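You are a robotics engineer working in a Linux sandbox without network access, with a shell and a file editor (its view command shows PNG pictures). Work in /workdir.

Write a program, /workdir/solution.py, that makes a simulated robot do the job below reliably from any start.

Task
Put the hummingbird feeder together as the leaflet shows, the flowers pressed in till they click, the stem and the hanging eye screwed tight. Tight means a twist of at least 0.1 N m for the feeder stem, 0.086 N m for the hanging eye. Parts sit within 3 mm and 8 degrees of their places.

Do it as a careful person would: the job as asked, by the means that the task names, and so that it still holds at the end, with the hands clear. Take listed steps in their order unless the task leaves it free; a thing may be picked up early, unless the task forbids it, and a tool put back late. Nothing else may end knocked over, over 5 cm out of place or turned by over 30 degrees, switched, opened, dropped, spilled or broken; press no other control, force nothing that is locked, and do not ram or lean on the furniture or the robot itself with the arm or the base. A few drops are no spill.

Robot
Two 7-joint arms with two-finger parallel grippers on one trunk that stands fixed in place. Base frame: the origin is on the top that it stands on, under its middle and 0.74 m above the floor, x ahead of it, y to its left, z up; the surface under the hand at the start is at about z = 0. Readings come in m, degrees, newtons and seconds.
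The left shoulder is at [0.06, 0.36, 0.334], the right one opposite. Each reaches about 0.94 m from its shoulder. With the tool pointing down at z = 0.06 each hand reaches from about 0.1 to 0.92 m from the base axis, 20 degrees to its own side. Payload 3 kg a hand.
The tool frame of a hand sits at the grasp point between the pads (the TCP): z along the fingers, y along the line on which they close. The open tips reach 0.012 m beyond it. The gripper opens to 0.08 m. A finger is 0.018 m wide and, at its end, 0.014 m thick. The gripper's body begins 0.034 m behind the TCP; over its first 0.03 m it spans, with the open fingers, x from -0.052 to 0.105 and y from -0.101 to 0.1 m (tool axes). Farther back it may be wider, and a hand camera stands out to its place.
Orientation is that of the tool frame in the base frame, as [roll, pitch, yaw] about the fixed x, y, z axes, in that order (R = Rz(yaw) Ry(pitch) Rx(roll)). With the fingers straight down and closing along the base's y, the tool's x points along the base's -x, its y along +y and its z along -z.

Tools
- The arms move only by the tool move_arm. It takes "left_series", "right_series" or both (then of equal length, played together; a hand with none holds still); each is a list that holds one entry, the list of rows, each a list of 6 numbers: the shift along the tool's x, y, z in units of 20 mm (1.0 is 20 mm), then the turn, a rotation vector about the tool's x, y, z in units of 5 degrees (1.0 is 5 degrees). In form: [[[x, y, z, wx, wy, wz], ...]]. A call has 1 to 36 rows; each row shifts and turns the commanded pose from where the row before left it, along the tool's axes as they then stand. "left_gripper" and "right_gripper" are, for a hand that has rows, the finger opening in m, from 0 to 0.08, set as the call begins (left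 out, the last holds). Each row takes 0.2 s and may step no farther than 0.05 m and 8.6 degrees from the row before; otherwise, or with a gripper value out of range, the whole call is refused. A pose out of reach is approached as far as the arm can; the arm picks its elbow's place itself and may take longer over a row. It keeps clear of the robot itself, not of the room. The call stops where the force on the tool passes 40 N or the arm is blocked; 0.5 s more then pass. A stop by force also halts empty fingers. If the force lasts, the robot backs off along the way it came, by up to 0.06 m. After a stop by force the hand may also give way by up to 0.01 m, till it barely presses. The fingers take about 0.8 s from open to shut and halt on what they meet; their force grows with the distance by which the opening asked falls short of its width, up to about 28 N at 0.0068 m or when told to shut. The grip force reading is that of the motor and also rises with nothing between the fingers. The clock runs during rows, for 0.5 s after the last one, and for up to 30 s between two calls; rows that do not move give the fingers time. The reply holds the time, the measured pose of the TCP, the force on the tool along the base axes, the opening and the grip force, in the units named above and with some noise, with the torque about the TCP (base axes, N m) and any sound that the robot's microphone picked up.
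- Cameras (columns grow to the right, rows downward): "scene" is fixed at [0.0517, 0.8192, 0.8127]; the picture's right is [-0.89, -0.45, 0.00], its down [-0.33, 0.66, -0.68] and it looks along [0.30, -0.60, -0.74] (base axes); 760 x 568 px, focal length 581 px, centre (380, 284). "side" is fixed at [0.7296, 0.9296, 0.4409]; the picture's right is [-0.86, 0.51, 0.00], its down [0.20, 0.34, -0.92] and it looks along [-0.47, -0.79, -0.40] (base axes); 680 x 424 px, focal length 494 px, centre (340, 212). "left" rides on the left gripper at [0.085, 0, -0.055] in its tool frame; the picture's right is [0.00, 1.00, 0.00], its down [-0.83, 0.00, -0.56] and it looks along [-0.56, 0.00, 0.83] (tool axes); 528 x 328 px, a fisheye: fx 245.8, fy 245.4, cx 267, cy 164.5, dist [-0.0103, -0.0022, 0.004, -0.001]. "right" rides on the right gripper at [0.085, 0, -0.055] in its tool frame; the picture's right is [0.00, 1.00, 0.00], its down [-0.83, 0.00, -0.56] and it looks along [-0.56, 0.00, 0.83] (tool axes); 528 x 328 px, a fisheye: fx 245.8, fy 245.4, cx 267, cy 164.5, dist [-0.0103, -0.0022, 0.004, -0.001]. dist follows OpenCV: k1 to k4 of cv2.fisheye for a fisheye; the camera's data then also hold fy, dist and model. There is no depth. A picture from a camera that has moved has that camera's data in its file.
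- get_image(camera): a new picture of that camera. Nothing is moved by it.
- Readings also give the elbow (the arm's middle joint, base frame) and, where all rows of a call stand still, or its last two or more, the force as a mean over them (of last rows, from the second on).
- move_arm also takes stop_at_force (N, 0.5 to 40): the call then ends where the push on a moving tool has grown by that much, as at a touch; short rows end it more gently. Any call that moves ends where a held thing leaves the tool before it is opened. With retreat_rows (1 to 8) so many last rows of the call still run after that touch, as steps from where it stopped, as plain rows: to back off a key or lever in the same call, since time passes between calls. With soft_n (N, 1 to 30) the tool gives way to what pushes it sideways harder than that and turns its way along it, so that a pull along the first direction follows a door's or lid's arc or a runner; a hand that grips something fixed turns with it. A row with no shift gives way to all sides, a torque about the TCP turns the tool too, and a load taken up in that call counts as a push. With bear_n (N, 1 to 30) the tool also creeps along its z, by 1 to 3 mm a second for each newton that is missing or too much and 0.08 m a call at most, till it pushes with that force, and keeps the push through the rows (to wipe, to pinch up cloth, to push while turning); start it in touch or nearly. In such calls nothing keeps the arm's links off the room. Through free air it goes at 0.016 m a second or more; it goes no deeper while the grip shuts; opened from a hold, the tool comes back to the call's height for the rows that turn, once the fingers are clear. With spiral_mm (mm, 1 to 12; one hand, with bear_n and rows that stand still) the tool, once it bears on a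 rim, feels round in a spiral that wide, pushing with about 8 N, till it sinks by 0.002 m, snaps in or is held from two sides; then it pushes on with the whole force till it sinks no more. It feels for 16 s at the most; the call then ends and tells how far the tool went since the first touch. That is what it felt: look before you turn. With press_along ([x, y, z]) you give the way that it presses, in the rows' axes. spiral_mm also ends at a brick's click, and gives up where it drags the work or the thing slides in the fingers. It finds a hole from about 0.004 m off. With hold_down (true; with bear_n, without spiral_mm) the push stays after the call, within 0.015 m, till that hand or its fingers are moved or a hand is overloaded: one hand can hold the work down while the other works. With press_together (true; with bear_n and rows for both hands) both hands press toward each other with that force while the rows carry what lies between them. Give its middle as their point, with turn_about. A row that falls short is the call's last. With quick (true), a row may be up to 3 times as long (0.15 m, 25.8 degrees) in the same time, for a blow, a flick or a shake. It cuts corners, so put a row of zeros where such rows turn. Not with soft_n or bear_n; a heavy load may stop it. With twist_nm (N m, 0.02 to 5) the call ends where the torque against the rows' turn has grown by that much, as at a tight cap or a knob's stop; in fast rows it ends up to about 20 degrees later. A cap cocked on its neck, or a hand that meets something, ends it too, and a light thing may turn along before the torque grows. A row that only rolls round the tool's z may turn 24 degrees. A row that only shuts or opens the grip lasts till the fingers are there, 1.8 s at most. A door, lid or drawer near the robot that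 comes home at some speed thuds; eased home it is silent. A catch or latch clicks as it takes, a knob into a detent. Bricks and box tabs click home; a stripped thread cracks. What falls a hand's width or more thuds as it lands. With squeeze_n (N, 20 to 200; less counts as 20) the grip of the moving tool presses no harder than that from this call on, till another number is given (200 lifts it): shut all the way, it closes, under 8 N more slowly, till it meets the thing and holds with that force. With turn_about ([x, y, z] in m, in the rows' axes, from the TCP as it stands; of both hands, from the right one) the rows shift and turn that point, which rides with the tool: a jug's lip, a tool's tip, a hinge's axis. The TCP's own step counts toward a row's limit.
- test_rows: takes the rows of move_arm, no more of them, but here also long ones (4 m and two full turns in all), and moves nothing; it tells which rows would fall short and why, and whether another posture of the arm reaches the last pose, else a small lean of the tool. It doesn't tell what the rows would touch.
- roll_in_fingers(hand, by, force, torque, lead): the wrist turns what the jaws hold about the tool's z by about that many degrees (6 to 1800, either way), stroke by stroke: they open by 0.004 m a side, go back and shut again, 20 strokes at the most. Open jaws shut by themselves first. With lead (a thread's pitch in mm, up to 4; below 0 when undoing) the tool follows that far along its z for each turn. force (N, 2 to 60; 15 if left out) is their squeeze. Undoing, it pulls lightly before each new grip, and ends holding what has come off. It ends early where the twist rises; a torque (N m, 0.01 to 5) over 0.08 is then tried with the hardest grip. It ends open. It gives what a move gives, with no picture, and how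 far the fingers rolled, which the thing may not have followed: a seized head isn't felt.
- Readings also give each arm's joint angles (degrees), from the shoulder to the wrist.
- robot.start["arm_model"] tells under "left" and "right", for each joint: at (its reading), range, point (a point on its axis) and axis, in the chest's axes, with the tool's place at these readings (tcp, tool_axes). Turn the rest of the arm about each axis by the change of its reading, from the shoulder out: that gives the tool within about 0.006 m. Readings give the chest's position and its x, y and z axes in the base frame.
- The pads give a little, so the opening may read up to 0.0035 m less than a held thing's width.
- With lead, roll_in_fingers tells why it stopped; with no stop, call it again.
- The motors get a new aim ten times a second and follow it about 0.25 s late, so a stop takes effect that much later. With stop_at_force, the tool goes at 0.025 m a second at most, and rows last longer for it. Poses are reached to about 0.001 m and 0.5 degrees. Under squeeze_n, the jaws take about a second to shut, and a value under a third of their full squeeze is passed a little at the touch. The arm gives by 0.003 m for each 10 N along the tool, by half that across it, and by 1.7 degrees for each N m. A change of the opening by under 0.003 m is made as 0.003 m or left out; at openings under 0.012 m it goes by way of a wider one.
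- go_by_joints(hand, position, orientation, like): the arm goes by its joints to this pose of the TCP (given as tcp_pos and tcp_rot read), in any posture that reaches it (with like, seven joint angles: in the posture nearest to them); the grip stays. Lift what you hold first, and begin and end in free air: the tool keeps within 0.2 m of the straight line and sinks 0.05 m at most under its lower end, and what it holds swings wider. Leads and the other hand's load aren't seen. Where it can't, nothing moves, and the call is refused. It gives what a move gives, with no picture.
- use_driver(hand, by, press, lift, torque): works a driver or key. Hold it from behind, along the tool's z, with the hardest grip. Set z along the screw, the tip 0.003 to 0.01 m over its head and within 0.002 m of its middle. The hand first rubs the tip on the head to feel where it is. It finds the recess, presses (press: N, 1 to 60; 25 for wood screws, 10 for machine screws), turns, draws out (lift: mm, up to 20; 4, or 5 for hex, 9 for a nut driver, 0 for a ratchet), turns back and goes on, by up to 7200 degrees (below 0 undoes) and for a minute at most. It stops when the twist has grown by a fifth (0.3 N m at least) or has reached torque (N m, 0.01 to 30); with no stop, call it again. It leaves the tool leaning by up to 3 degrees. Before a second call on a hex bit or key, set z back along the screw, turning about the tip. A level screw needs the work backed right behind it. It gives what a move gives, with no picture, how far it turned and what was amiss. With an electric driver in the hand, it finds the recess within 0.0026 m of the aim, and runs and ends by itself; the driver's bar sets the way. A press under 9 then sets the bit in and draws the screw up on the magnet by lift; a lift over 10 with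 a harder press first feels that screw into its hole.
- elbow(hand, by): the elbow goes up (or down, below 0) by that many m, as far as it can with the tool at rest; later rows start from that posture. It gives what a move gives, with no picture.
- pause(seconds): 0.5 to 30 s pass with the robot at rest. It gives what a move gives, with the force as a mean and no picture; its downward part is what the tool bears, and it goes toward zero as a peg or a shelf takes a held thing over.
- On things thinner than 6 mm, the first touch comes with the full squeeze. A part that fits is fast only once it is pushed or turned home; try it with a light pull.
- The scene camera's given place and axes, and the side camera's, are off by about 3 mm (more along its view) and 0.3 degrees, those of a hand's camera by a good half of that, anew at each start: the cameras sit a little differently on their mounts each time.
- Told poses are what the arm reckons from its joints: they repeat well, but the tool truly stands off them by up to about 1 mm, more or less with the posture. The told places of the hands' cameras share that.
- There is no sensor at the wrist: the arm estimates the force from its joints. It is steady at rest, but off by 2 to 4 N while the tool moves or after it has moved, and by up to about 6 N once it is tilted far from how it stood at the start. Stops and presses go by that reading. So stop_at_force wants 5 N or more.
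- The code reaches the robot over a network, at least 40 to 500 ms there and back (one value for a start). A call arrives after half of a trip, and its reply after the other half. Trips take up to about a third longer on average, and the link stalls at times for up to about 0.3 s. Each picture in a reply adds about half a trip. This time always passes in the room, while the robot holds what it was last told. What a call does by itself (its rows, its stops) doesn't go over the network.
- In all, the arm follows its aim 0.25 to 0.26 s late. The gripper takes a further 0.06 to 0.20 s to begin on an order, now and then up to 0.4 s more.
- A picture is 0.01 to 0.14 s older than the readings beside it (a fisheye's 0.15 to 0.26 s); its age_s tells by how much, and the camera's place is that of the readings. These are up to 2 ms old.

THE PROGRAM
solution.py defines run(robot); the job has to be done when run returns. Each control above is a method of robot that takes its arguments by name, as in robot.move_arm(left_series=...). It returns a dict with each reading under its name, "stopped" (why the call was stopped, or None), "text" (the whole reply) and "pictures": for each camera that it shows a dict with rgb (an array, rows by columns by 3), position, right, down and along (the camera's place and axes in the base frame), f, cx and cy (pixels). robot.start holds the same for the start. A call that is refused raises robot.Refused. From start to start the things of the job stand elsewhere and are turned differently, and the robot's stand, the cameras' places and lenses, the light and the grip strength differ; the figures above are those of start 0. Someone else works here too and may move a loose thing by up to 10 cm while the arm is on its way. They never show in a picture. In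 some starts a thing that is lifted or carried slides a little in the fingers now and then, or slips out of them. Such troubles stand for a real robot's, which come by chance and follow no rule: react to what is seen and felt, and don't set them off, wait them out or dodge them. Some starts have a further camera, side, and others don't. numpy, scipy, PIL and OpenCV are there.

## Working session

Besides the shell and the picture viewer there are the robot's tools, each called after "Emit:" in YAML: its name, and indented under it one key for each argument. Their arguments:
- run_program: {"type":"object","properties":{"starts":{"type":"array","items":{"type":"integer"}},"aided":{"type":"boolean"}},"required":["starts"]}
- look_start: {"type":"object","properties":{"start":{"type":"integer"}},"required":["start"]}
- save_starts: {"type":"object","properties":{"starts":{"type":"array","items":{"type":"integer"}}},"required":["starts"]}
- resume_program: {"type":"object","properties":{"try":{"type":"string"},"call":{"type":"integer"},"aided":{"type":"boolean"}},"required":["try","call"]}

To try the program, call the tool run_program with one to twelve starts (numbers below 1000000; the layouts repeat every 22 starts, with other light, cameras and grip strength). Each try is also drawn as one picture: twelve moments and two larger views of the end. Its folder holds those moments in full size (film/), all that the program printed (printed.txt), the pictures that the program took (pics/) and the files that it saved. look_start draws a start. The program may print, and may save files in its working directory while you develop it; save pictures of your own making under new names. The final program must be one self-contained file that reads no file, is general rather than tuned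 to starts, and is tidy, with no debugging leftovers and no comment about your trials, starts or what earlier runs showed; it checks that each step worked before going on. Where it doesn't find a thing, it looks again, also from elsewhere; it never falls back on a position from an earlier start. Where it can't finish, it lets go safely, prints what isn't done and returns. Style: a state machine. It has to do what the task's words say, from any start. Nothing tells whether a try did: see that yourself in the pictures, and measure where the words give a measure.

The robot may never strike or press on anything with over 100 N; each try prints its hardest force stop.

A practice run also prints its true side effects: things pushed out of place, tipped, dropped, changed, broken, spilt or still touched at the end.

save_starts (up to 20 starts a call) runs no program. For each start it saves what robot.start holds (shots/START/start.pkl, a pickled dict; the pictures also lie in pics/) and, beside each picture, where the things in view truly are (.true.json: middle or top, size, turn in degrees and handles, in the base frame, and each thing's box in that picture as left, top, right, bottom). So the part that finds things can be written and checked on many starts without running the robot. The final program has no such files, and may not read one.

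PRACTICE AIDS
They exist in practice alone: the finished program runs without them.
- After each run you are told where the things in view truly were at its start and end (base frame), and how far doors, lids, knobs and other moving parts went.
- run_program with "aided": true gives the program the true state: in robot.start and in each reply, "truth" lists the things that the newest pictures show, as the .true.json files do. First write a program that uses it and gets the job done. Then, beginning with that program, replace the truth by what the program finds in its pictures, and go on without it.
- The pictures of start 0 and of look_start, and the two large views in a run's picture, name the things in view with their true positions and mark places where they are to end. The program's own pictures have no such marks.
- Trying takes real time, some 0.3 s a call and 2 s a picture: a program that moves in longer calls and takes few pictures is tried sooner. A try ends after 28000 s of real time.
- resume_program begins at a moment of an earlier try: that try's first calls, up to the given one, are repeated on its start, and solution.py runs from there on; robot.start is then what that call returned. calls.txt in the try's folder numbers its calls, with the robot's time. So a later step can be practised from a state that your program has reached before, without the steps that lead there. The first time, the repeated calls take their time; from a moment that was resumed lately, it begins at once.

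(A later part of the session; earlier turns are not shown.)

View /workdir/tmp/leaf.png

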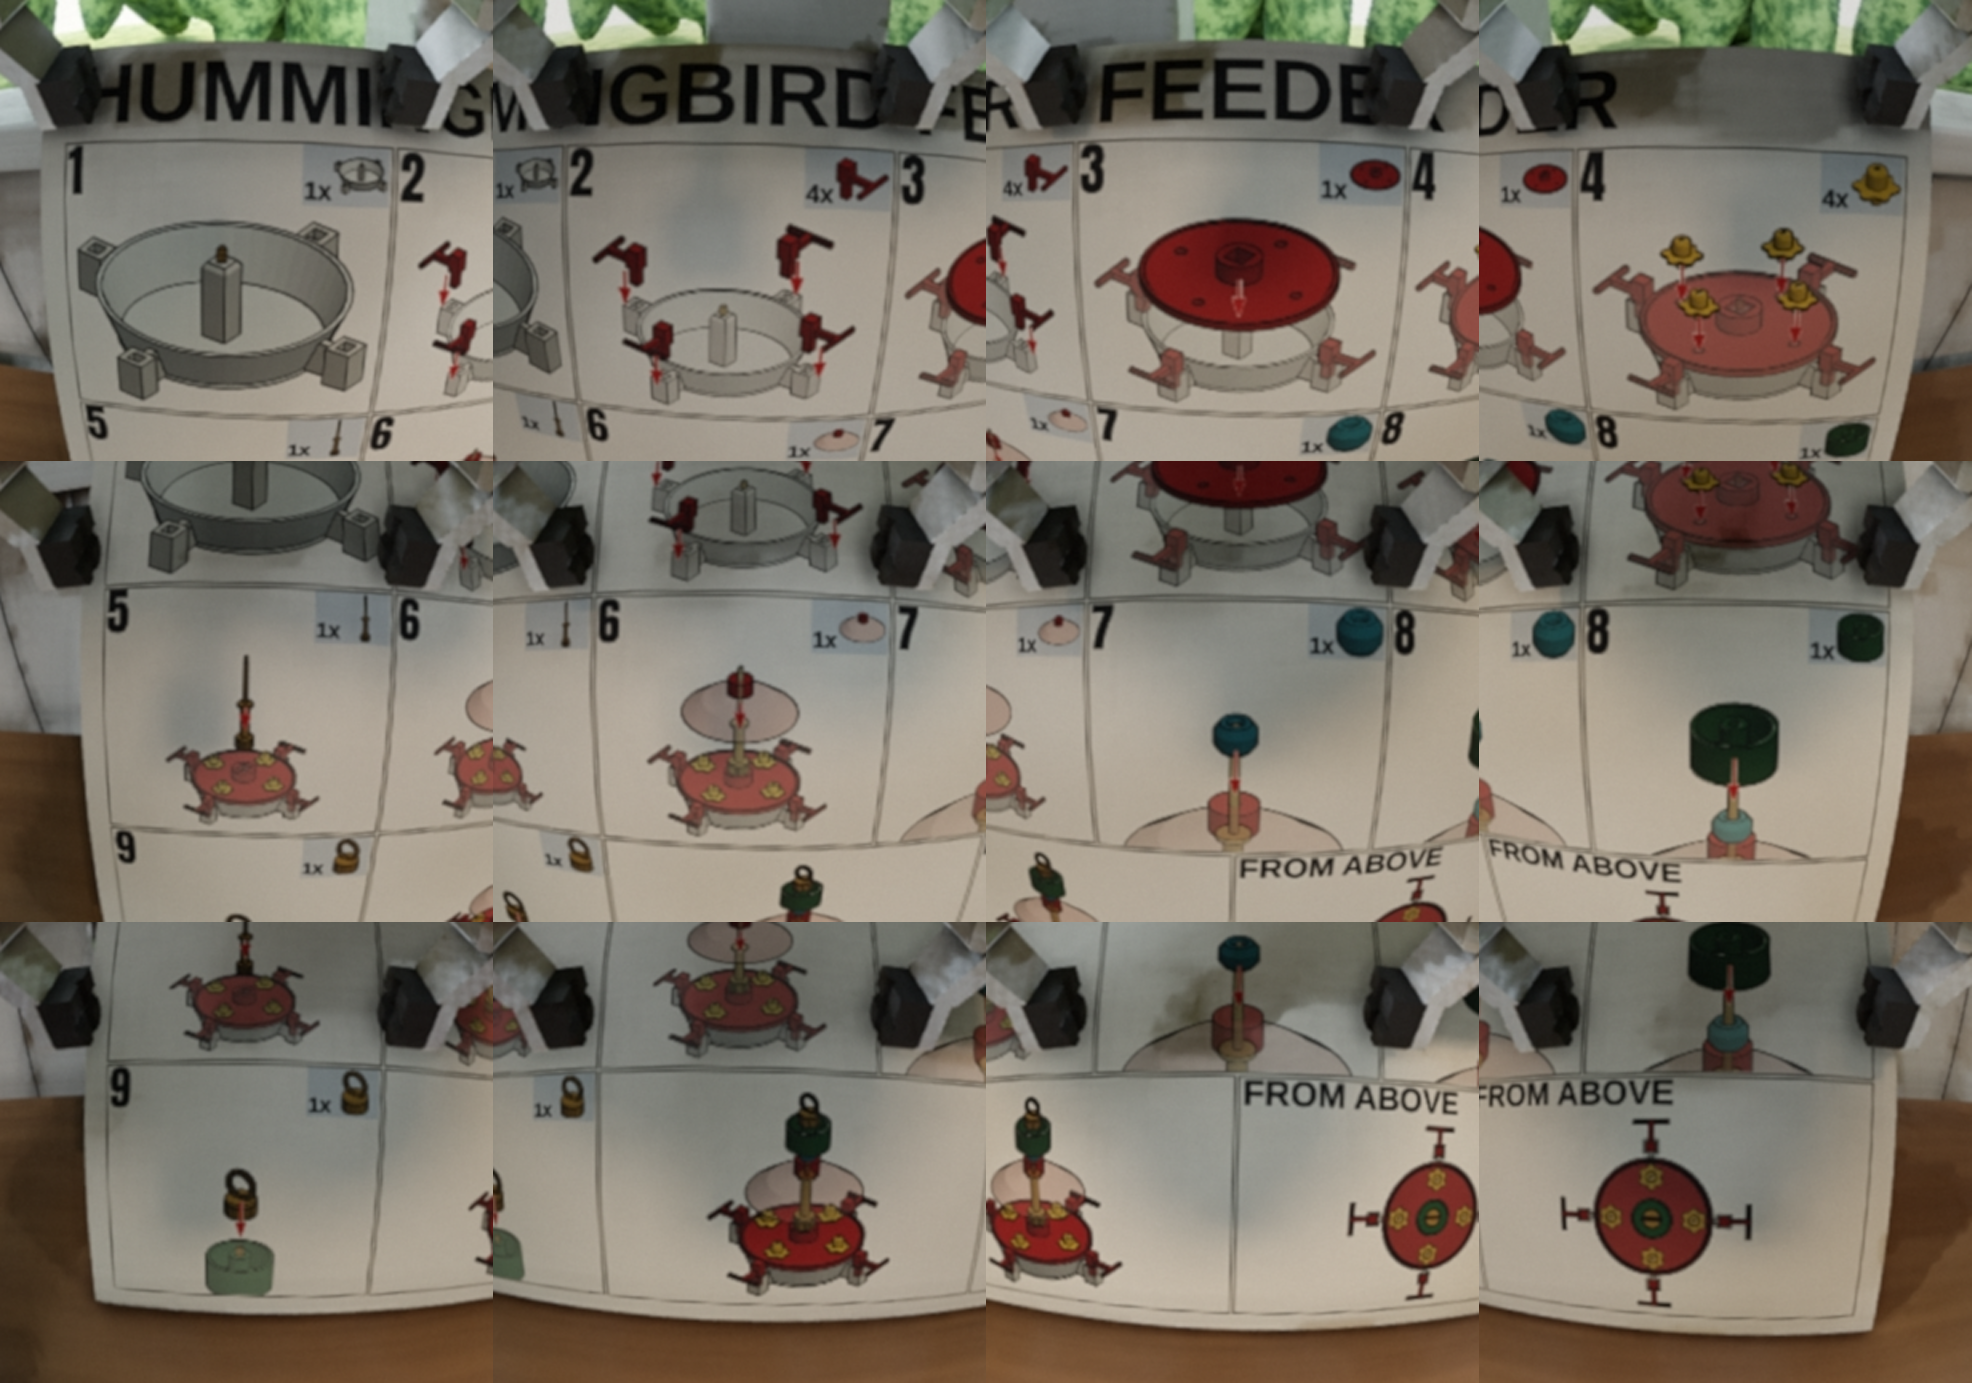

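```bash
cd /workdir; cat > solution.py <<'E'
import numpy as np, time, pickle
from scipy.spatial.transform import Rotation as Rot
from PIL import Image

def rpy(a): return Rot.from_euler('xyz',a,degrees=True).as_matrix()
def Rz(a): return Rot.from_euler('z',a,degrees=True).as_matrix()
def Ry(a): return Rot.from_euler('y',a,degrees=True).as_matrix()
CAM_P=np.array([0.085,0,-0.055]); 
CAM_R=np.array([[0,1,0],[-0.826,0,-0.564],[-0.564,0,0.826]]).T
DOWN=rpy([180,0,180])
class B:
    def __init__(s,robot):
        s.r=robot; s.last=robot.start; s.n=0; s.shots={}
    def pose(s,h): return np.array(s.last[h+'_tcp_pos']),rpy(s.last[h+'_tcp_rot'])
    def go(s,h,p,R,**kw):
        p=np.array(p,float)
        p0,R0=s.pose(h)
        rv=Rot.from_matrix(R0.T@R).as_rotvec()
        n=int(max(np.linalg.norm(p-p0)/0.04,np.degrees(np.linalg.norm(rv))/8,1))+1
        rows=[];Rc=R0
        for i in range(n):
            rows.append(list(Rc.T@(p-p0)/n/0.02)+list(np.degrees(rv)/n/5))
            Rc=Rc@Rot.from_rotvec(rv/n).as_matrix()
        rows+=[[0]*6]*2
        s.last=s.r.move_arm(**{h+'_series':[rows]},**kw)
        p1,R1=s.pose(h)
        if np.linalg.norm(p1-p)>0.002 or s.last['stopped']:
            print('go',h,p.round(4),'err mm',((p1-p)*1000).round(1),np.degrees(Rot.from_matrix(R1.T@R).magnitude()).round(2),s.last['stopped'])
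    def snap(s,h,name):
        r=s.r.get_image(camera=h)
        s.shots[name]=dict(pic=r['pictures'][h],hand=h,pose=s.pose(h),truth=r.get('truth'))
    def orbit(s,h,name,c,views):
        c=np.array(c)
        for k,(yaw,pitch,d) in enumerate(views):
            R=Rz(yaw)@Ry(-pitch)@DOWN
            p=c-R@CAM_R[:,2]*d-R@CAM_P
            if k==0:
                q=s.pose(h)[0].copy(); q[2]=max(q[2],0.22); s.go(h,q,s.pose(h)[1])
                s.go(h,[p[0],p[1],0.22],Rz(yaw)@DOWN)
            s.go(h,p,R); s.snap(h,f'{name}_{k}')
def run(robot):
    b=B(robot)
    b.go('left',[0.4,0.5,0.35],DOWN)
    V=lambda ys,ps,d:[(y,p,d) for i,y in enumerate(ys) for p in (ps if i%2==0 else ps[::-1])]
    b.orbit('right','perchup',[0.338,-0.113,0.035],V((90,45),(0,25),0.12))
    b.orbit('right','stem',[0.408,-0.168,0.10],[(0,25,0.19),(45,30,0.19),(90,30,0.19)])
    b.orbit('right','stemtop',[0.408,-0.168,0.15],[(0,0,0.13),(0,35,0.13),(45,50,0.13)])
    b.orbit('right','stembase',[0.408,-0.168,0.05],[(45,30,0.15)])
    b.orbit('right','perch36',[0.408,-0.377,0.012],V((-45,0,45,90,135),(-10,22),0.125))
    b.orbit('right','perch90',[0.342,-0.370,0.014],V((0,45,90,135),(-10,22),0.125))
    b.orbit('right','flower180',[0.176,-0.184,0.012],V((45,100),(0,22),0.125))
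    b.orbit('right','flower0',[0.424,-0.007,0.012],V((80,120),(-10,24),0.125))
    b.go('right',[0.4,-0.05,0.3],DOWN)
    b.go('right',[0.4,-0.4,0.3],DOWN)
    b.orbit('left','eye',[0.567,0.463,0.012],V((90,45,0,-45,-90),(-10,24),0.125))
    b.orbit('left','bead',[0.464,0.543,0.009],V((45,0),(-15,26),0.125))
    b.orbit('left','moat',[0.287,0.542,0.015],V((90,30),(-15,22),0.135))
    b.orbit('left','guard',[0.411,0.348,0.03],V((0,-60),(-15,22),0.15))
    b.orbit('left','cover',[0.24,0.371,0.012],[(-90,-15,0.15),(-90,20,0.15),(-130,20,0.15),(-130,0,0.12)])
    b.orbit('left','basin',[0.214,0.117,0.04],[(-30,0,0.2),(-60,-25,0.22),(-90,25,0.18),(-120,25,0.18),(-150,25,0.18),(-150,0,0.15),(-90,0,0.15)])
    b.orbit('left','socket',[0.214+0.088*0.985,0.117+0.088*0.174,0.03],[(-90,-20,0.15),(-90,20,0.125),(-135,20,0.125),(-160,25,0.125)])
    pickle.dump(b.shots,open('shots.pkl','wb'))
E
```

```text
(no output)
```

Emit:
run_program:
  starts: [0]
  aided: true

```text
start 0: the program ran to its end; ended at 225 s after 181 calls; force stops 1, the hardest at 90 N; side effects: none; picture: runs/004_start0/film.png
truly, at the start (base frame, m): feeder basin middle [0.214, 0.117, 0.032], turned -170.0 degrees; feeder cover middle [0.22, 0.371, 0.011], turned -176.0 degrees; perch middle [0.338, -0.113, 0.026], turned -90.0 degrees; perch middle [0.484, -0.134, 0.009], turned -71.0 degrees; perch middle [0.408, -0.377, 0.009], turned -153.0 degrees; perch middle [0.342, -0.37, 0.014], turned 53.0 degrees; rain guard middle [0.411, 0.348, 0.024], turned -76.0 degrees; bead middle [0.464, 0.543, 0.009], turned 73.0 degrees; ant moat middle [0.287, 0.542, 0.015], turned -139.0 degrees; feeding flower middle [0.447, 0.06, 0.012], turned 130.0 degrees; feeding flower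 middle [0.176, -0.184, 0.012], turned 155.0 degrees; feeding flower middle [0.169, -0.317, 0.012], turned -168.0 degrees; feeding flower middle [0.424, -0.007, 0.012], turned -10.0 degrees; feeder stem middle [0.408, -0.168, 0.081], turned -90.0 degrees; hanging eye middle [0.567, 0.463, 0.012], turned 135.0 degrees; leaflet middle [0.631, 0.032, 0.133], turned -91.0 degrees
truly, at the end (base frame, m): feeder basin middle [0.214, 0.117, 0.032], turned -170.0 degrees; feeder cover middle [0.22, 0.371, 0.011], turned -176.0 degrees; perch middle [0.325, -0.135, 0.026], turned -99.0 degrees; perch middle [0.484, -0.134, 0.009], turned -71.0 degrees; perch middle [0.407, -0.385, 0.009], turned -134.0 degrees; perch middle [0.343, -0.387, 0.014], turned 23.0 degrees; rain guard middle [0.411, 0.348, 0.024], turned -76.0 degrees; bead middle [0.464, 0.543, 0.009], turned 73.0 degrees; ant moat middle [0.287, 0.542, 0.015], turned -139.0 degrees; feeding flower middle [0.447, 0.06, 0.012], turned 130.0 degrees; feeding flower middle [0.176, -0.184, 0.012], turned 155.0 degrees; feeding flower middle [0.169, -0.317, 0.012], turned -168.0 degrees; feeding flower middle [0.424, -0.007, 0.012], turned -10.0 degrees; feeder stem middle [0.386, -0.2, 0.081], turned -94.0 degrees; hanging eye middle [0.567, 0.463, 0.012], turned 135.0 degrees; leaflet middle [0.631, 0.032, 0.133], turned -91.0 degrees
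go right [ 0.3504 -0.1005  0.22  ] err mm [  -0.9   -0.5 -115.6] 0.51 None
go right [ 0.3448 -0.168   0.22  ] err mm [   3.6   60.9 -107.4] 41.41 None
go right [ 0.3839 -0.1921  0.1099] err mm [-1.  -1.1 10.3] 2.76 stopped in row 5 (right hand): the force on the tool passed its limit at 90 N (the readings are from after the stop); the commanded pose is now the measured one
go right [ 0.3266 -0.3539  0.22  ] err mm [   1.5    0.  -129.5] 0.14 None
go right [ 0.1863 -0.1737  0.22  ] err mm [ 141.2 -179.4 -129.4] 90.15 None
go right [ 0.1863 -0.1737  0.0602] err mm [ 140.9 -176.1   29.2] 88.63 None
go right [ 0.1727 -0.1873  0.0622] err mm [ 154.  -161.2   26.4] 91.82 None
go right [ 0.1768 -0.1886  0.0622] err mm [ 148.4 -157.4   25.2] 44.24 None
go right [ 0.1735 -0.1697  0.0602] err mm [ 150.7 -174.4   27.3] 33.19 None
go right [ 0.3242 -0.3441  0.22  ] err mm [   0.3   -0.4 -131.5] 0.78 None
go right [0.4279 0.0153 0.22  ] err mm [-1.5  1.5 -1.6] 0.35 None
go left [0.24   0.3528 0.22  ] err mm [58.3 -6.5 -0.2] 10.85 None
go left [0.24   0.3528 0.0784] err mm [ 58.5  -6.7 141.4] 14.15 None
go left [0.24   0.3942 0.0769] err mm [ 58.5 -48.1 142.9] 26.67 None
go left [0.2549 0.3888 0.0769] err mm [ 43.6 -42.7 142.9] 55.12 None
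go left [0.2289 0.3577 0.0561] err mm [ 69.6 -11.6 163.7] 49.98 None
go left [0.1899 0.1309 0.22  ] err mm [ 1.014e+02  2.013e+02 -1.000e-01] 47.57 None
go left [0.1899 0.1309 0.1502] err mm [101.4 201.3  69.7] 47.56 None
go left [0.2231 0.1013 0.1714] err mm [ 67.7 229.2  48.4] 26.61 None
go left [0.214  0.1716 0.1179] err mm [ 76.9 158.9 101.9] 31.99 None
go left [0.2413 0.1643 0.1179] err mm [ 49.6 166.2 101.9] 51.61 None
go left [0.2613 0.1443 0.1179] err mm [ 29.9 184.1 100.7] 76.92 None
go left [0.2137 0.1168 0.1089] err mm [ 77.5 211.7 109.7] 72.25 None
go left [0.214  0.1166 0.1089] err mm [ 77.2 211.9 109.7] 12.9 None
```

```bash
cd /workdir; ls runs/004_start0; cat > tmp/view.py <<'E'
import pickle,numpy as np,cv2,sys
from PIL import Image
S=pickle.load(open(sys.argv[1],'rb'))
names=[n for n in S if any(n.startswith(p+'_') for p in sys.argv[2].split(','))]
half=int(sys.argv[3]); sc=float(sys.argv[4]); cols=int(sys.argv[5])
ims=[]
for n in names:
    im=S[n]['pic']['rgb'][::-1,::-1]
    im=im[164-half:164+half,261-half:261+half]
    im=cv2.resize(im,None,fx=sc,fy=sc,interpolation=cv2.INTER_CUBIC)
    im=(255*(im/255.)**0.75).astype(np.uint8)
    cv2.putText(im,n,(3,14),0,0.5,(255,255,255),1)
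    ims.append(im)
while len(ims)%cols: ims.append(ims[0]*0)
Image.fromarray(np.vstack([np.hstack(ims[i:i+cols]) for i in range(0,len(ims),cols)])).save('tmp/v.png')
E
python3 tmp/view.py runs/004_start0/shots.pkl perchup,perch36,flower0 65 2.5 6
```

```text
calls.txt
film
film.png
pics
printed.txt
shots.pkl
solution.py
```

View /workdir/tmp/v.png

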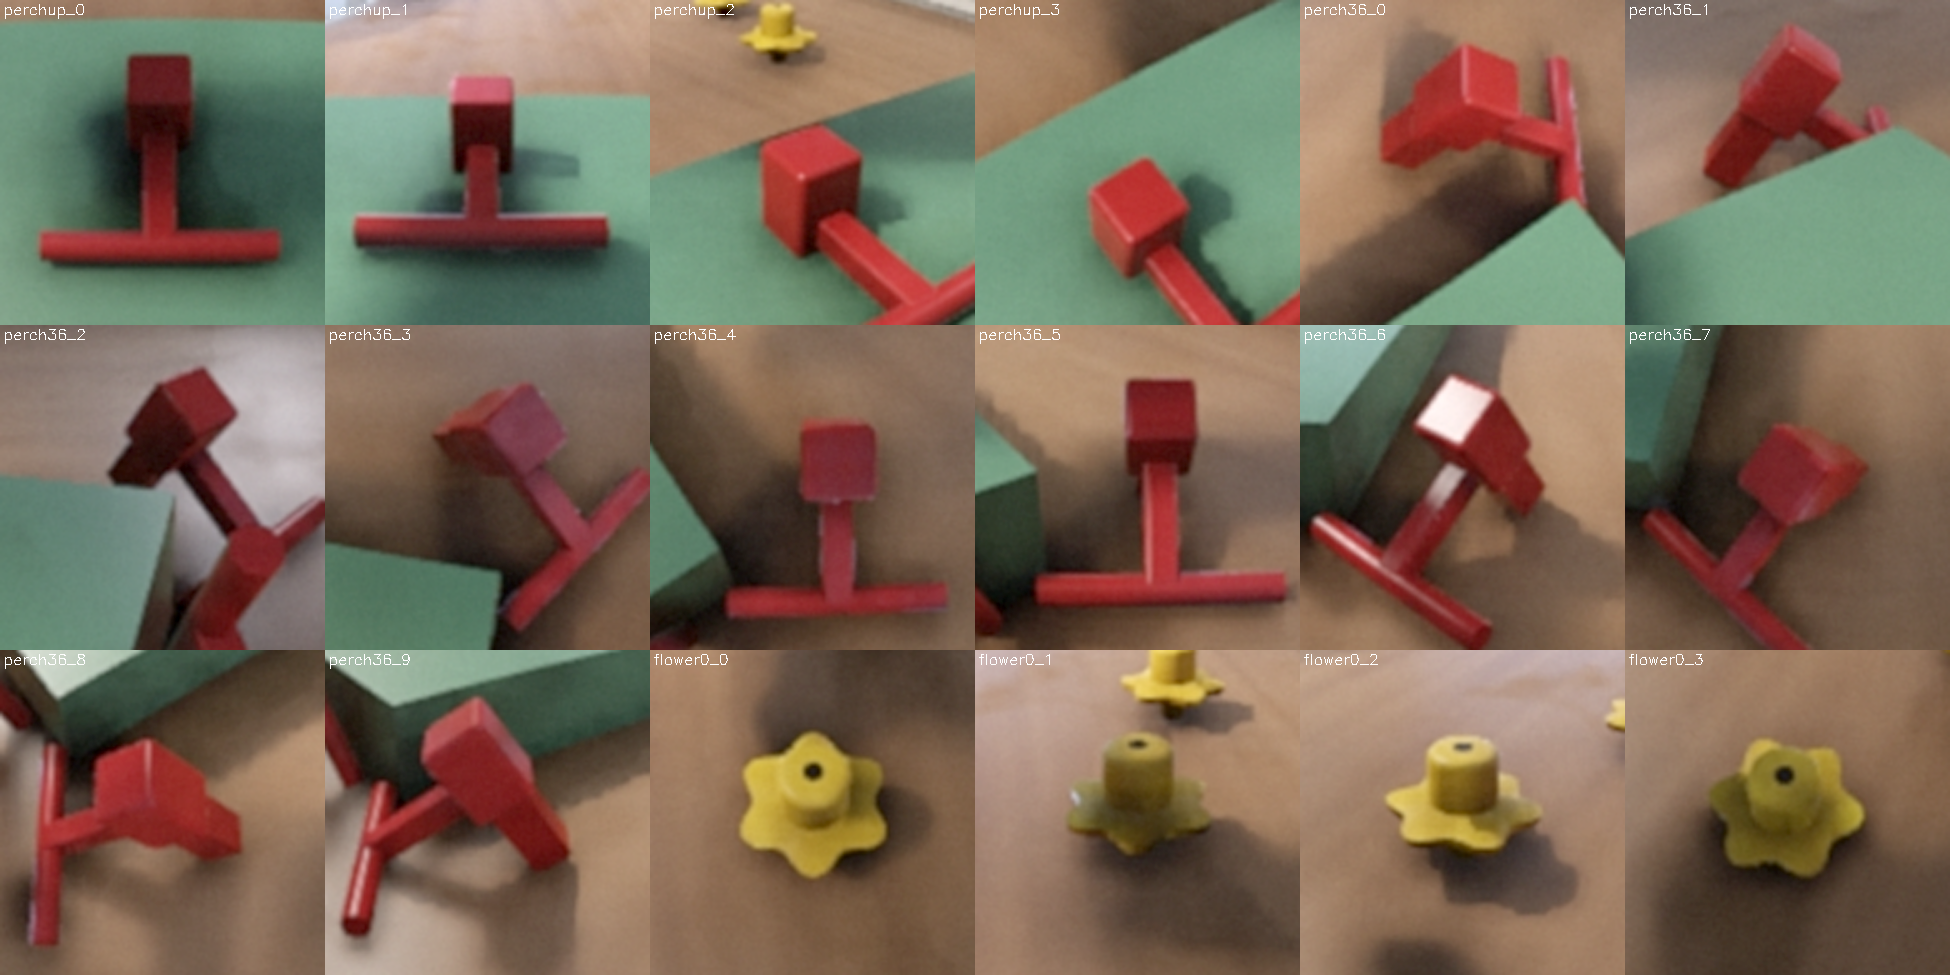

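```bash
cd /workdir; python3 tmp/view.py runs/004_start0/shots.pkl eye,bead,moat 65 2.5 6; cp tmp/v.png tmp/v1.png;  python3 tmp/view.py runs/004_start0/shots.pkl stem,stemtop,stembase,guard,socket 150 1.3 5
```

```text
(no output)
```

View /workdir/tmp/v1.png

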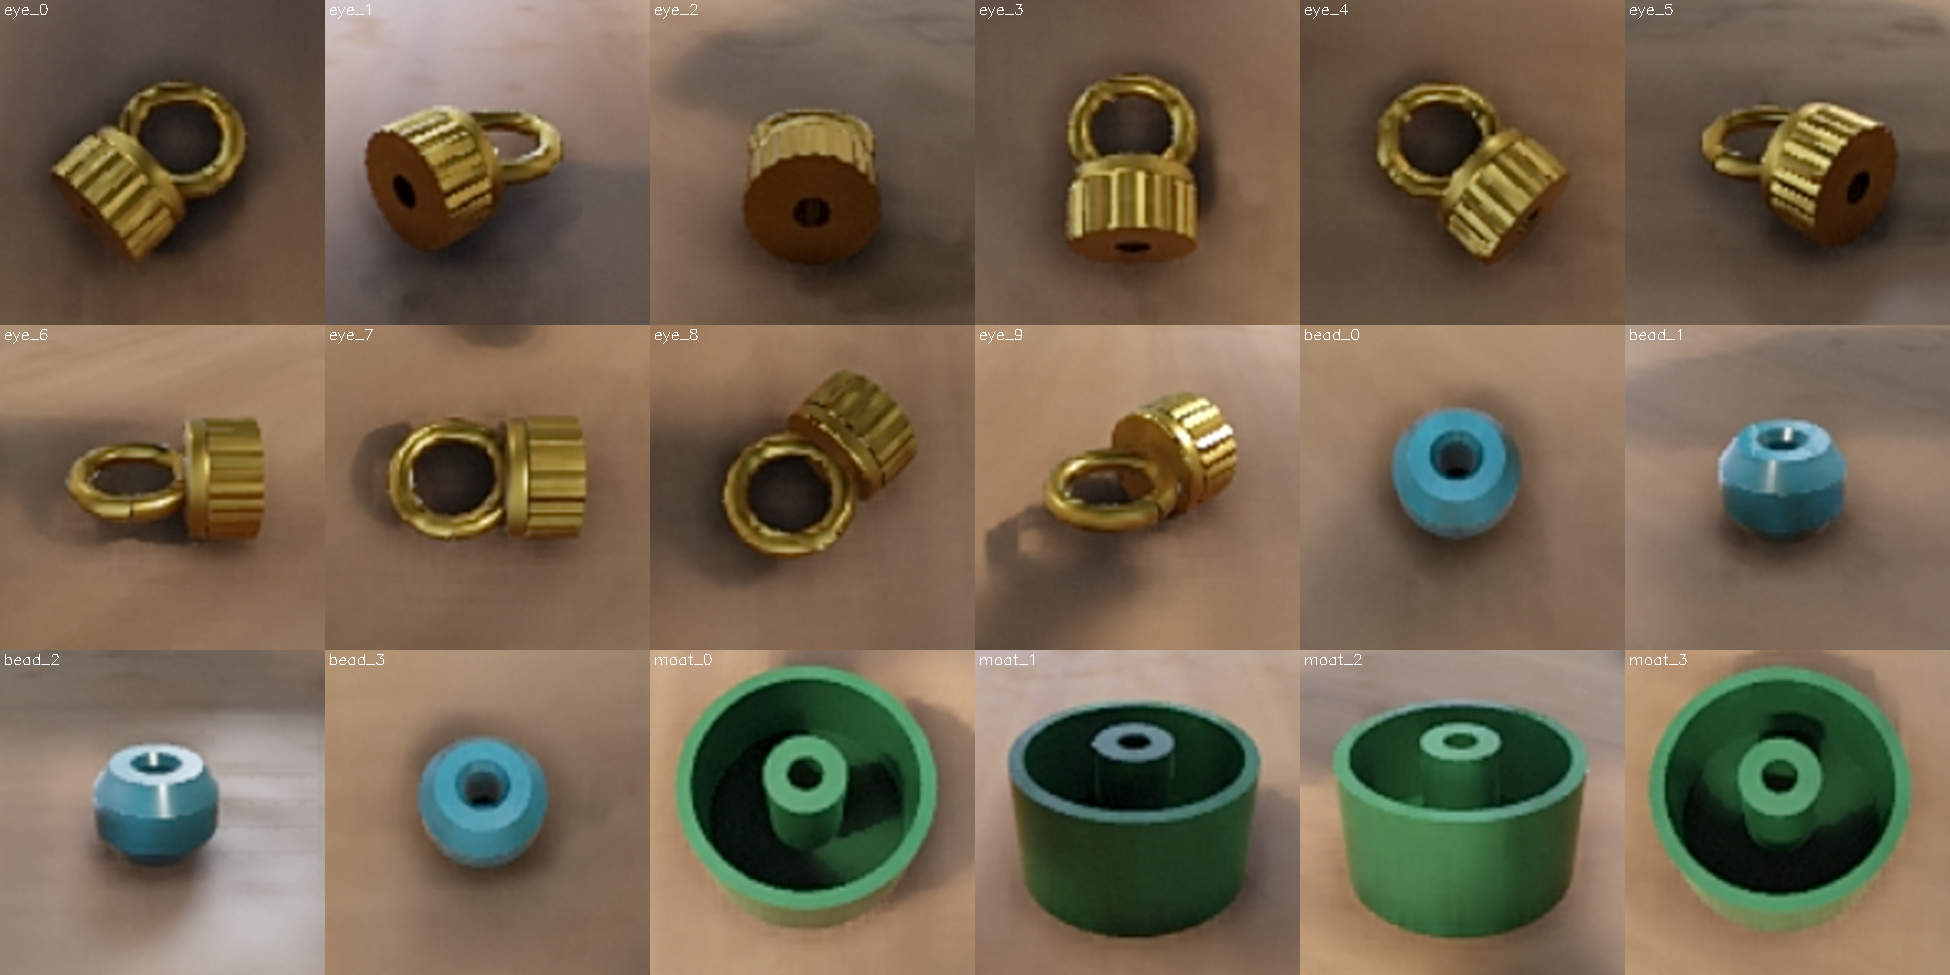

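View /workdir/tmp/v.png

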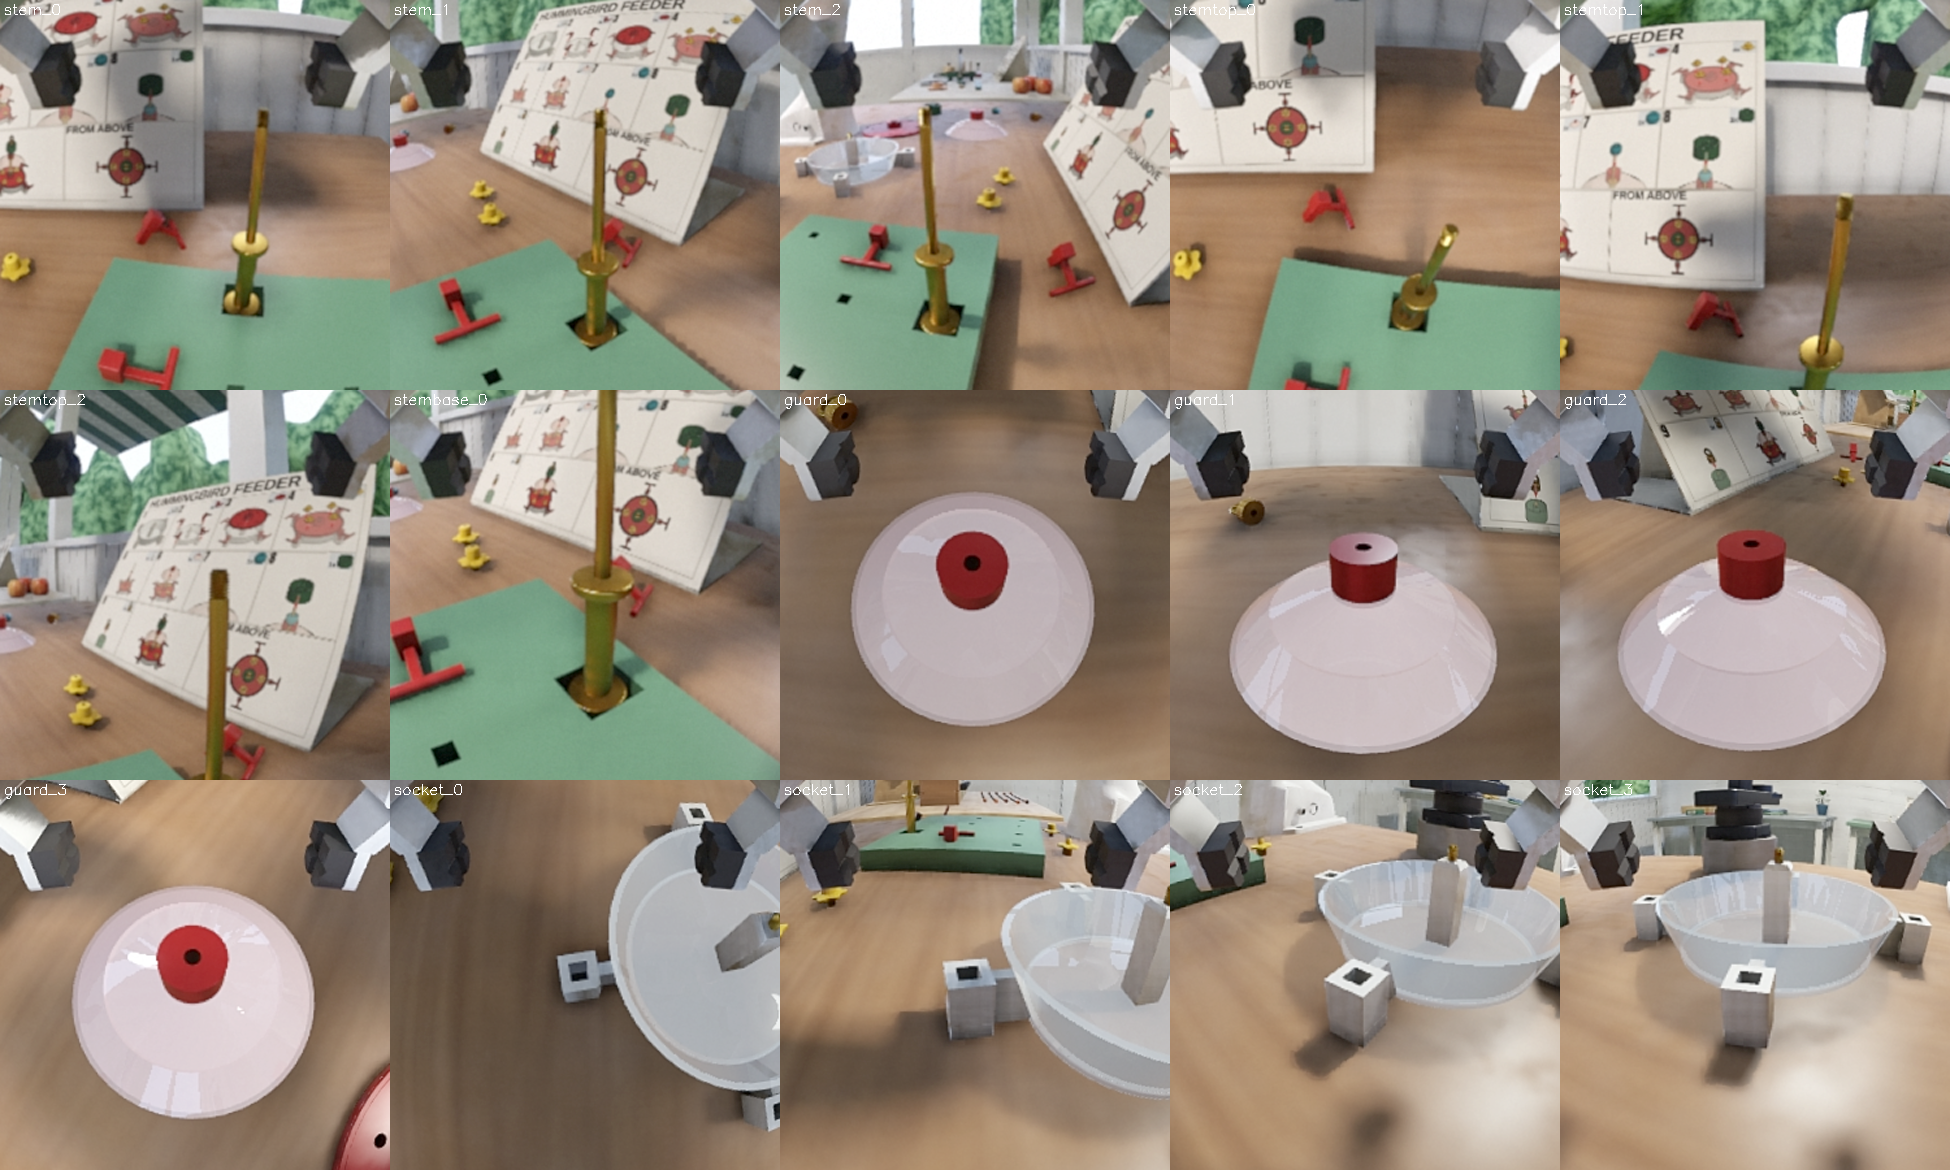

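```bash
cd /workdir; sed -n 1,22p runs/004_start0/calls.txt; cp solution.py tmp/explore1.py; python3 - <<'E'
s=open('solution.py').read()
s=s[:s.index('def run(robot)')]+'''
def run(robot):
    b=B(robot)
    print(b.last['text'][:900])
    p,R=b.pose('right')
    p[2]=0.22
    rows=[[0,0,-2,0,0,0]]*3
    r=robot.test_rows(right_series=[rows]); print({k:v for k,v in r.items() if k!='truth'})
    b.go('right',p,R)
    print(b.last['text'])
    print([k for k in b.last])
    print([m for m in dir(robot) if not m.startswith('_')])
'''
open('solution.py','w').write(s)
E
```

```text
1 2.0 s move_arm
2 3.4 s move_arm
3 6.9 s move_arm
4 8.7 s move_arm
5 8.9 s get_image
6 10.9 s move_arm
7 11.0 s get_image
8 13.4 s move_arm
9 13.6 s get_image
10 15.5 s move_arm
11 15.7 s get_image
12 16.7 s move_arm
13 17.5 s move_arm
14 19.8 s move_arm
15 19.9 s get_image
16 22.2 s move_arm
17 22.3 s get_image
18 24.6 s move_arm
19 24.7 s get_image
20 26.2 s move_arm
21 29.7 s move_arm
22 31.1 s move_arm
```

Emit:
resume_program:
  try: "004_start0"
  call: 10

```text
start 0: the program ran to its end; ended at 17 s after 2 calls; force stops 0; side effects: none; picture: runs/005_start0/film.png
truly, at the start (base frame, m): feeder basin middle [0.214, 0.117, 0.032], turned -170.0 degrees; feeder cover middle [0.22, 0.371, 0.011], turned -176.0 degrees; perch middle [0.338, -0.113, 0.026], turned -90.0 degrees; perch middle [0.484, -0.134, 0.009], turned -71.0 degrees; perch middle [0.408, -0.377, 0.009], turned -153.0 degrees; perch middle [0.342, -0.37, 0.014], turned 53.0 degrees; rain guard middle [0.411, 0.348, 0.024], turned -76.0 degrees; bead middle [0.464, 0.543, 0.009], turned 73.0 degrees; ant moat middle [0.287, 0.542, 0.015], turned -139.0 degrees; feeding flower middle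 [0.447, 0.06, 0.012], turned 130.0 degrees; feeding flower middle [0.176, -0.184, 0.012], turned 155.0 degrees; feeding flower middle [0.169, -0.317, 0.012], turned -168.0 degrees; feeding flower middle [0.424, -0.007, 0.012], turned -10.0 degrees; feeder stem middle [0.408, -0.168, 0.081], turned -90.0 degrees; hanging eye middle [0.567, 0.463, 0.012], turned 135.0 degrees; leaflet middle [0.631, 0.032, 0.133], turned -91.0 degrees
truly, at the end (base frame, m): feeder basin middle [0.214, 0.117, 0.032], turned -170.0 degrees; feeder cover middle [0.22, 0.371, 0.011], turned -176.0 degrees; perch middle [0.325, -0.135, 0.026], turned -99.0 degrees; perch middle [0.484, -0.134, 0.009], turned -71.0 degrees; perch middle [0.407, -0.385, 0.009], turned -134.0 degrees; rain guard middle [0.411, 0.348, 0.024], turned -76.0 degrees; bead middle [0.464, 0.543, 0.009], turned 73.0 degrees; ant moat middle [0.287, 0.542, 0.015], turned -139.0 degrees; feeding flower middle [0.447, 0.06, 0.012], turned 130.0 degrees; feeding flower middle [0.176, -0.184, 0.012], turned 155.0 degrees; feeding flower middle [0.169, -0.317, 0.012], turned -168.0 degrees; feeding flower middle [0.424, -0.007, 0.012], turned -10.0 degrees; feeder stem middle [0.386, -0.2, 0.081], turned -94.0 degrees; hanging eye middle [0.567, 0.463, 0.012], turned 135.0 degrees; drying block middle [0.307, -0.225, 0.013], turned -99.0 degrees; leaflet middle [0.631, 0.032, 0.133], turned -91.0 degrees
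.2, -13.9, 147.9, -8.5, 65.7, -15.0]
left_elbow: [-0.0529, 0.3659, 0.6399]
right_tcp_pos: [0.3503, -0.1, 0.0789]
right_tcp_rot: [179.8, 0.1, -135.1]
right_ft_force: [-3.2, -2.8, 3.0]
right_mean force: [-3.09, -2.76, 3.04]
right_wrist_torque: [0.27, -0.37, -0.06]
right_finger_gap: 0.0801
right_gripper_force: 0.1
right_joint angles: [14.6, 30.4, 35.0, 126.0, 147.7, -32.4, -151.1]
right_elbow: [0.2589, -0.259, 0.5719]
right joints allow a turn about the tool's z of: [280.0, -60.0]
chest position: [0.0001, 0.0001, 0.334]
chest axes: [[1.0, 0.0, 0.0], [0.0, 1.0, 0.0], [0.0, 0.0, 1.0]]
{'stopped': None, 'text': 'right hand would fall short: row 1, 2, 3 (row 1: joint 5, 6 at its end (1 is at the shoulder); short by 0.012 m and 1.0 degrees; another posture of the arm reaches the last pose)', 'right hand would fall short': 'row 1, 2, 3 (row 1: joint 5, 6 at its end (1 is at the shoulder); short by 0.012 m and 1.0 degrees; another posture of the arm reaches the last pose)', 'pictures': {}}
go right [ 0.3503 -0.1     0.22  ] err mm [  -0.3   -1.1 -115.7] 0.45 None
t: 16.6
left_tcp_pos: [0.3998, 0.4998, 0.3504]
left_tcp_rot: [179.9, 0.0, -180.0]
left_ft_force: [0.2, -1.0, 0.8]
left_wrist_torque: [0.13, 0.17, -0.09]
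left_finger_gap: 0.0801
left_gripper_force: 0.1
left_joint angles: [-6.9, -34.2, -13.9, 147.9, -8.5, 65.7, -15.0]
left_elbow: [-0.0529, 0.3659, 0.6399]
right_tcp_pos: [0.35, -0.1011, 0.1043]
right_tcp_rot: [180.0, 0.5, -135.1]
right_ft_force: [-1.6, -1.6, 0.7]
right_wrist_torque: [0.13, -0.31, 0.0]
right_finger_gap: 0.0801
right_gripper_force: 0.1
right_joint angles: [24.5, 24.3, 21.6, 125.2, 163.7, -32.6, -166.8]
right_elbow: [0.2291, -0.25, 0.5909]
right hand out of reach, approached as far as the arm can: row 1 (row 1: joint 5, 6 at its end (1 is at the shoulder); short by 0.01 m and 0.0 degrees)
right joints allow a turn about the tool's z of: [280.0, -40.0]
chest position: [0.0001, 0.0001, 0.334]
chest axes: [[1.0, 0.0, 0.0], [0.0, 1.0, 0.0], [0.0, 0.0, 1.0]]
['stopped', 'text', 't', 'left_tcp_pos', 'left_tcp_rot', 'left_ft_force', 'left_wrist_torque', 'left_finger_gap', 'left_gripper_force', 'left_joint angles', 'left_elbow', 'right_tcp_pos', 'right_tcp_rot', 'right_ft_force', 'right_wrist_torque', 'right_finger_gap', 'right_gripper_force', 'right_joint angles', 'right_elbow', 'right hand out of reach, approached as far as the arm can', "right joints allow a turn about the tool's z of", 'chest position', 'chest axes', 'pictures']
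['Refused', 'start']
```

```bash
cd /workdir
cat > tmp/ortho.py <<'E'
import pickle,numpy as np,cv2,sys
from PIL import Image
def proj(p,P):
    d=P-p['position']; x=d@p['right'];y=d@p['down'];z=d@p['along']
    return np.stack([p['cx']+p['f']*x/z,p['cy']+p['f']*y/z],-1)
out=[]
for s in (3,8,12,10):
    p=pickle.load(open(f'shots/{s}/start.pkl','rb'))['pictures']['scene']
    xs=np.arange(0.95,-0.35,-0.002); ys=np.arange(0.95,-1.0,-0.002)
    X,Y=np.meshgrid(xs,ys,indexing='ij')
    uv=proj(p,np.stack([X,Y,0*X],-1)).astype(np.float32)
    im=cv2.remap(p['rgb'],uv[...,0],uv[...,1],cv2.INTER_LINEAR)
    for x in np.arange(-0.3,0.95,0.1):
        r=int(round((0.95-x)/0.002)); im[r,::3]=(0,255,255); cv2.putText(im,'%.1f'%x,(2,r),0,0.4,(255,255,0),1)
    for y in np.arange(-0.9,0.95,0.1):
        c=int(round((0.95-y)/0.002)); im[::3,c]=(0,255,255); cv2.putText(im,'%.1f'%y,(c,12),0,0.4,(255,255,0),1)
    out.append(im)
Image.fromarray(np.vstack([np.hstack(out[:2]),np.hstack(out[2:])])).save('tmp/v.png')
E
python3 tmp/ortho.py
```

```text
(no output)
```

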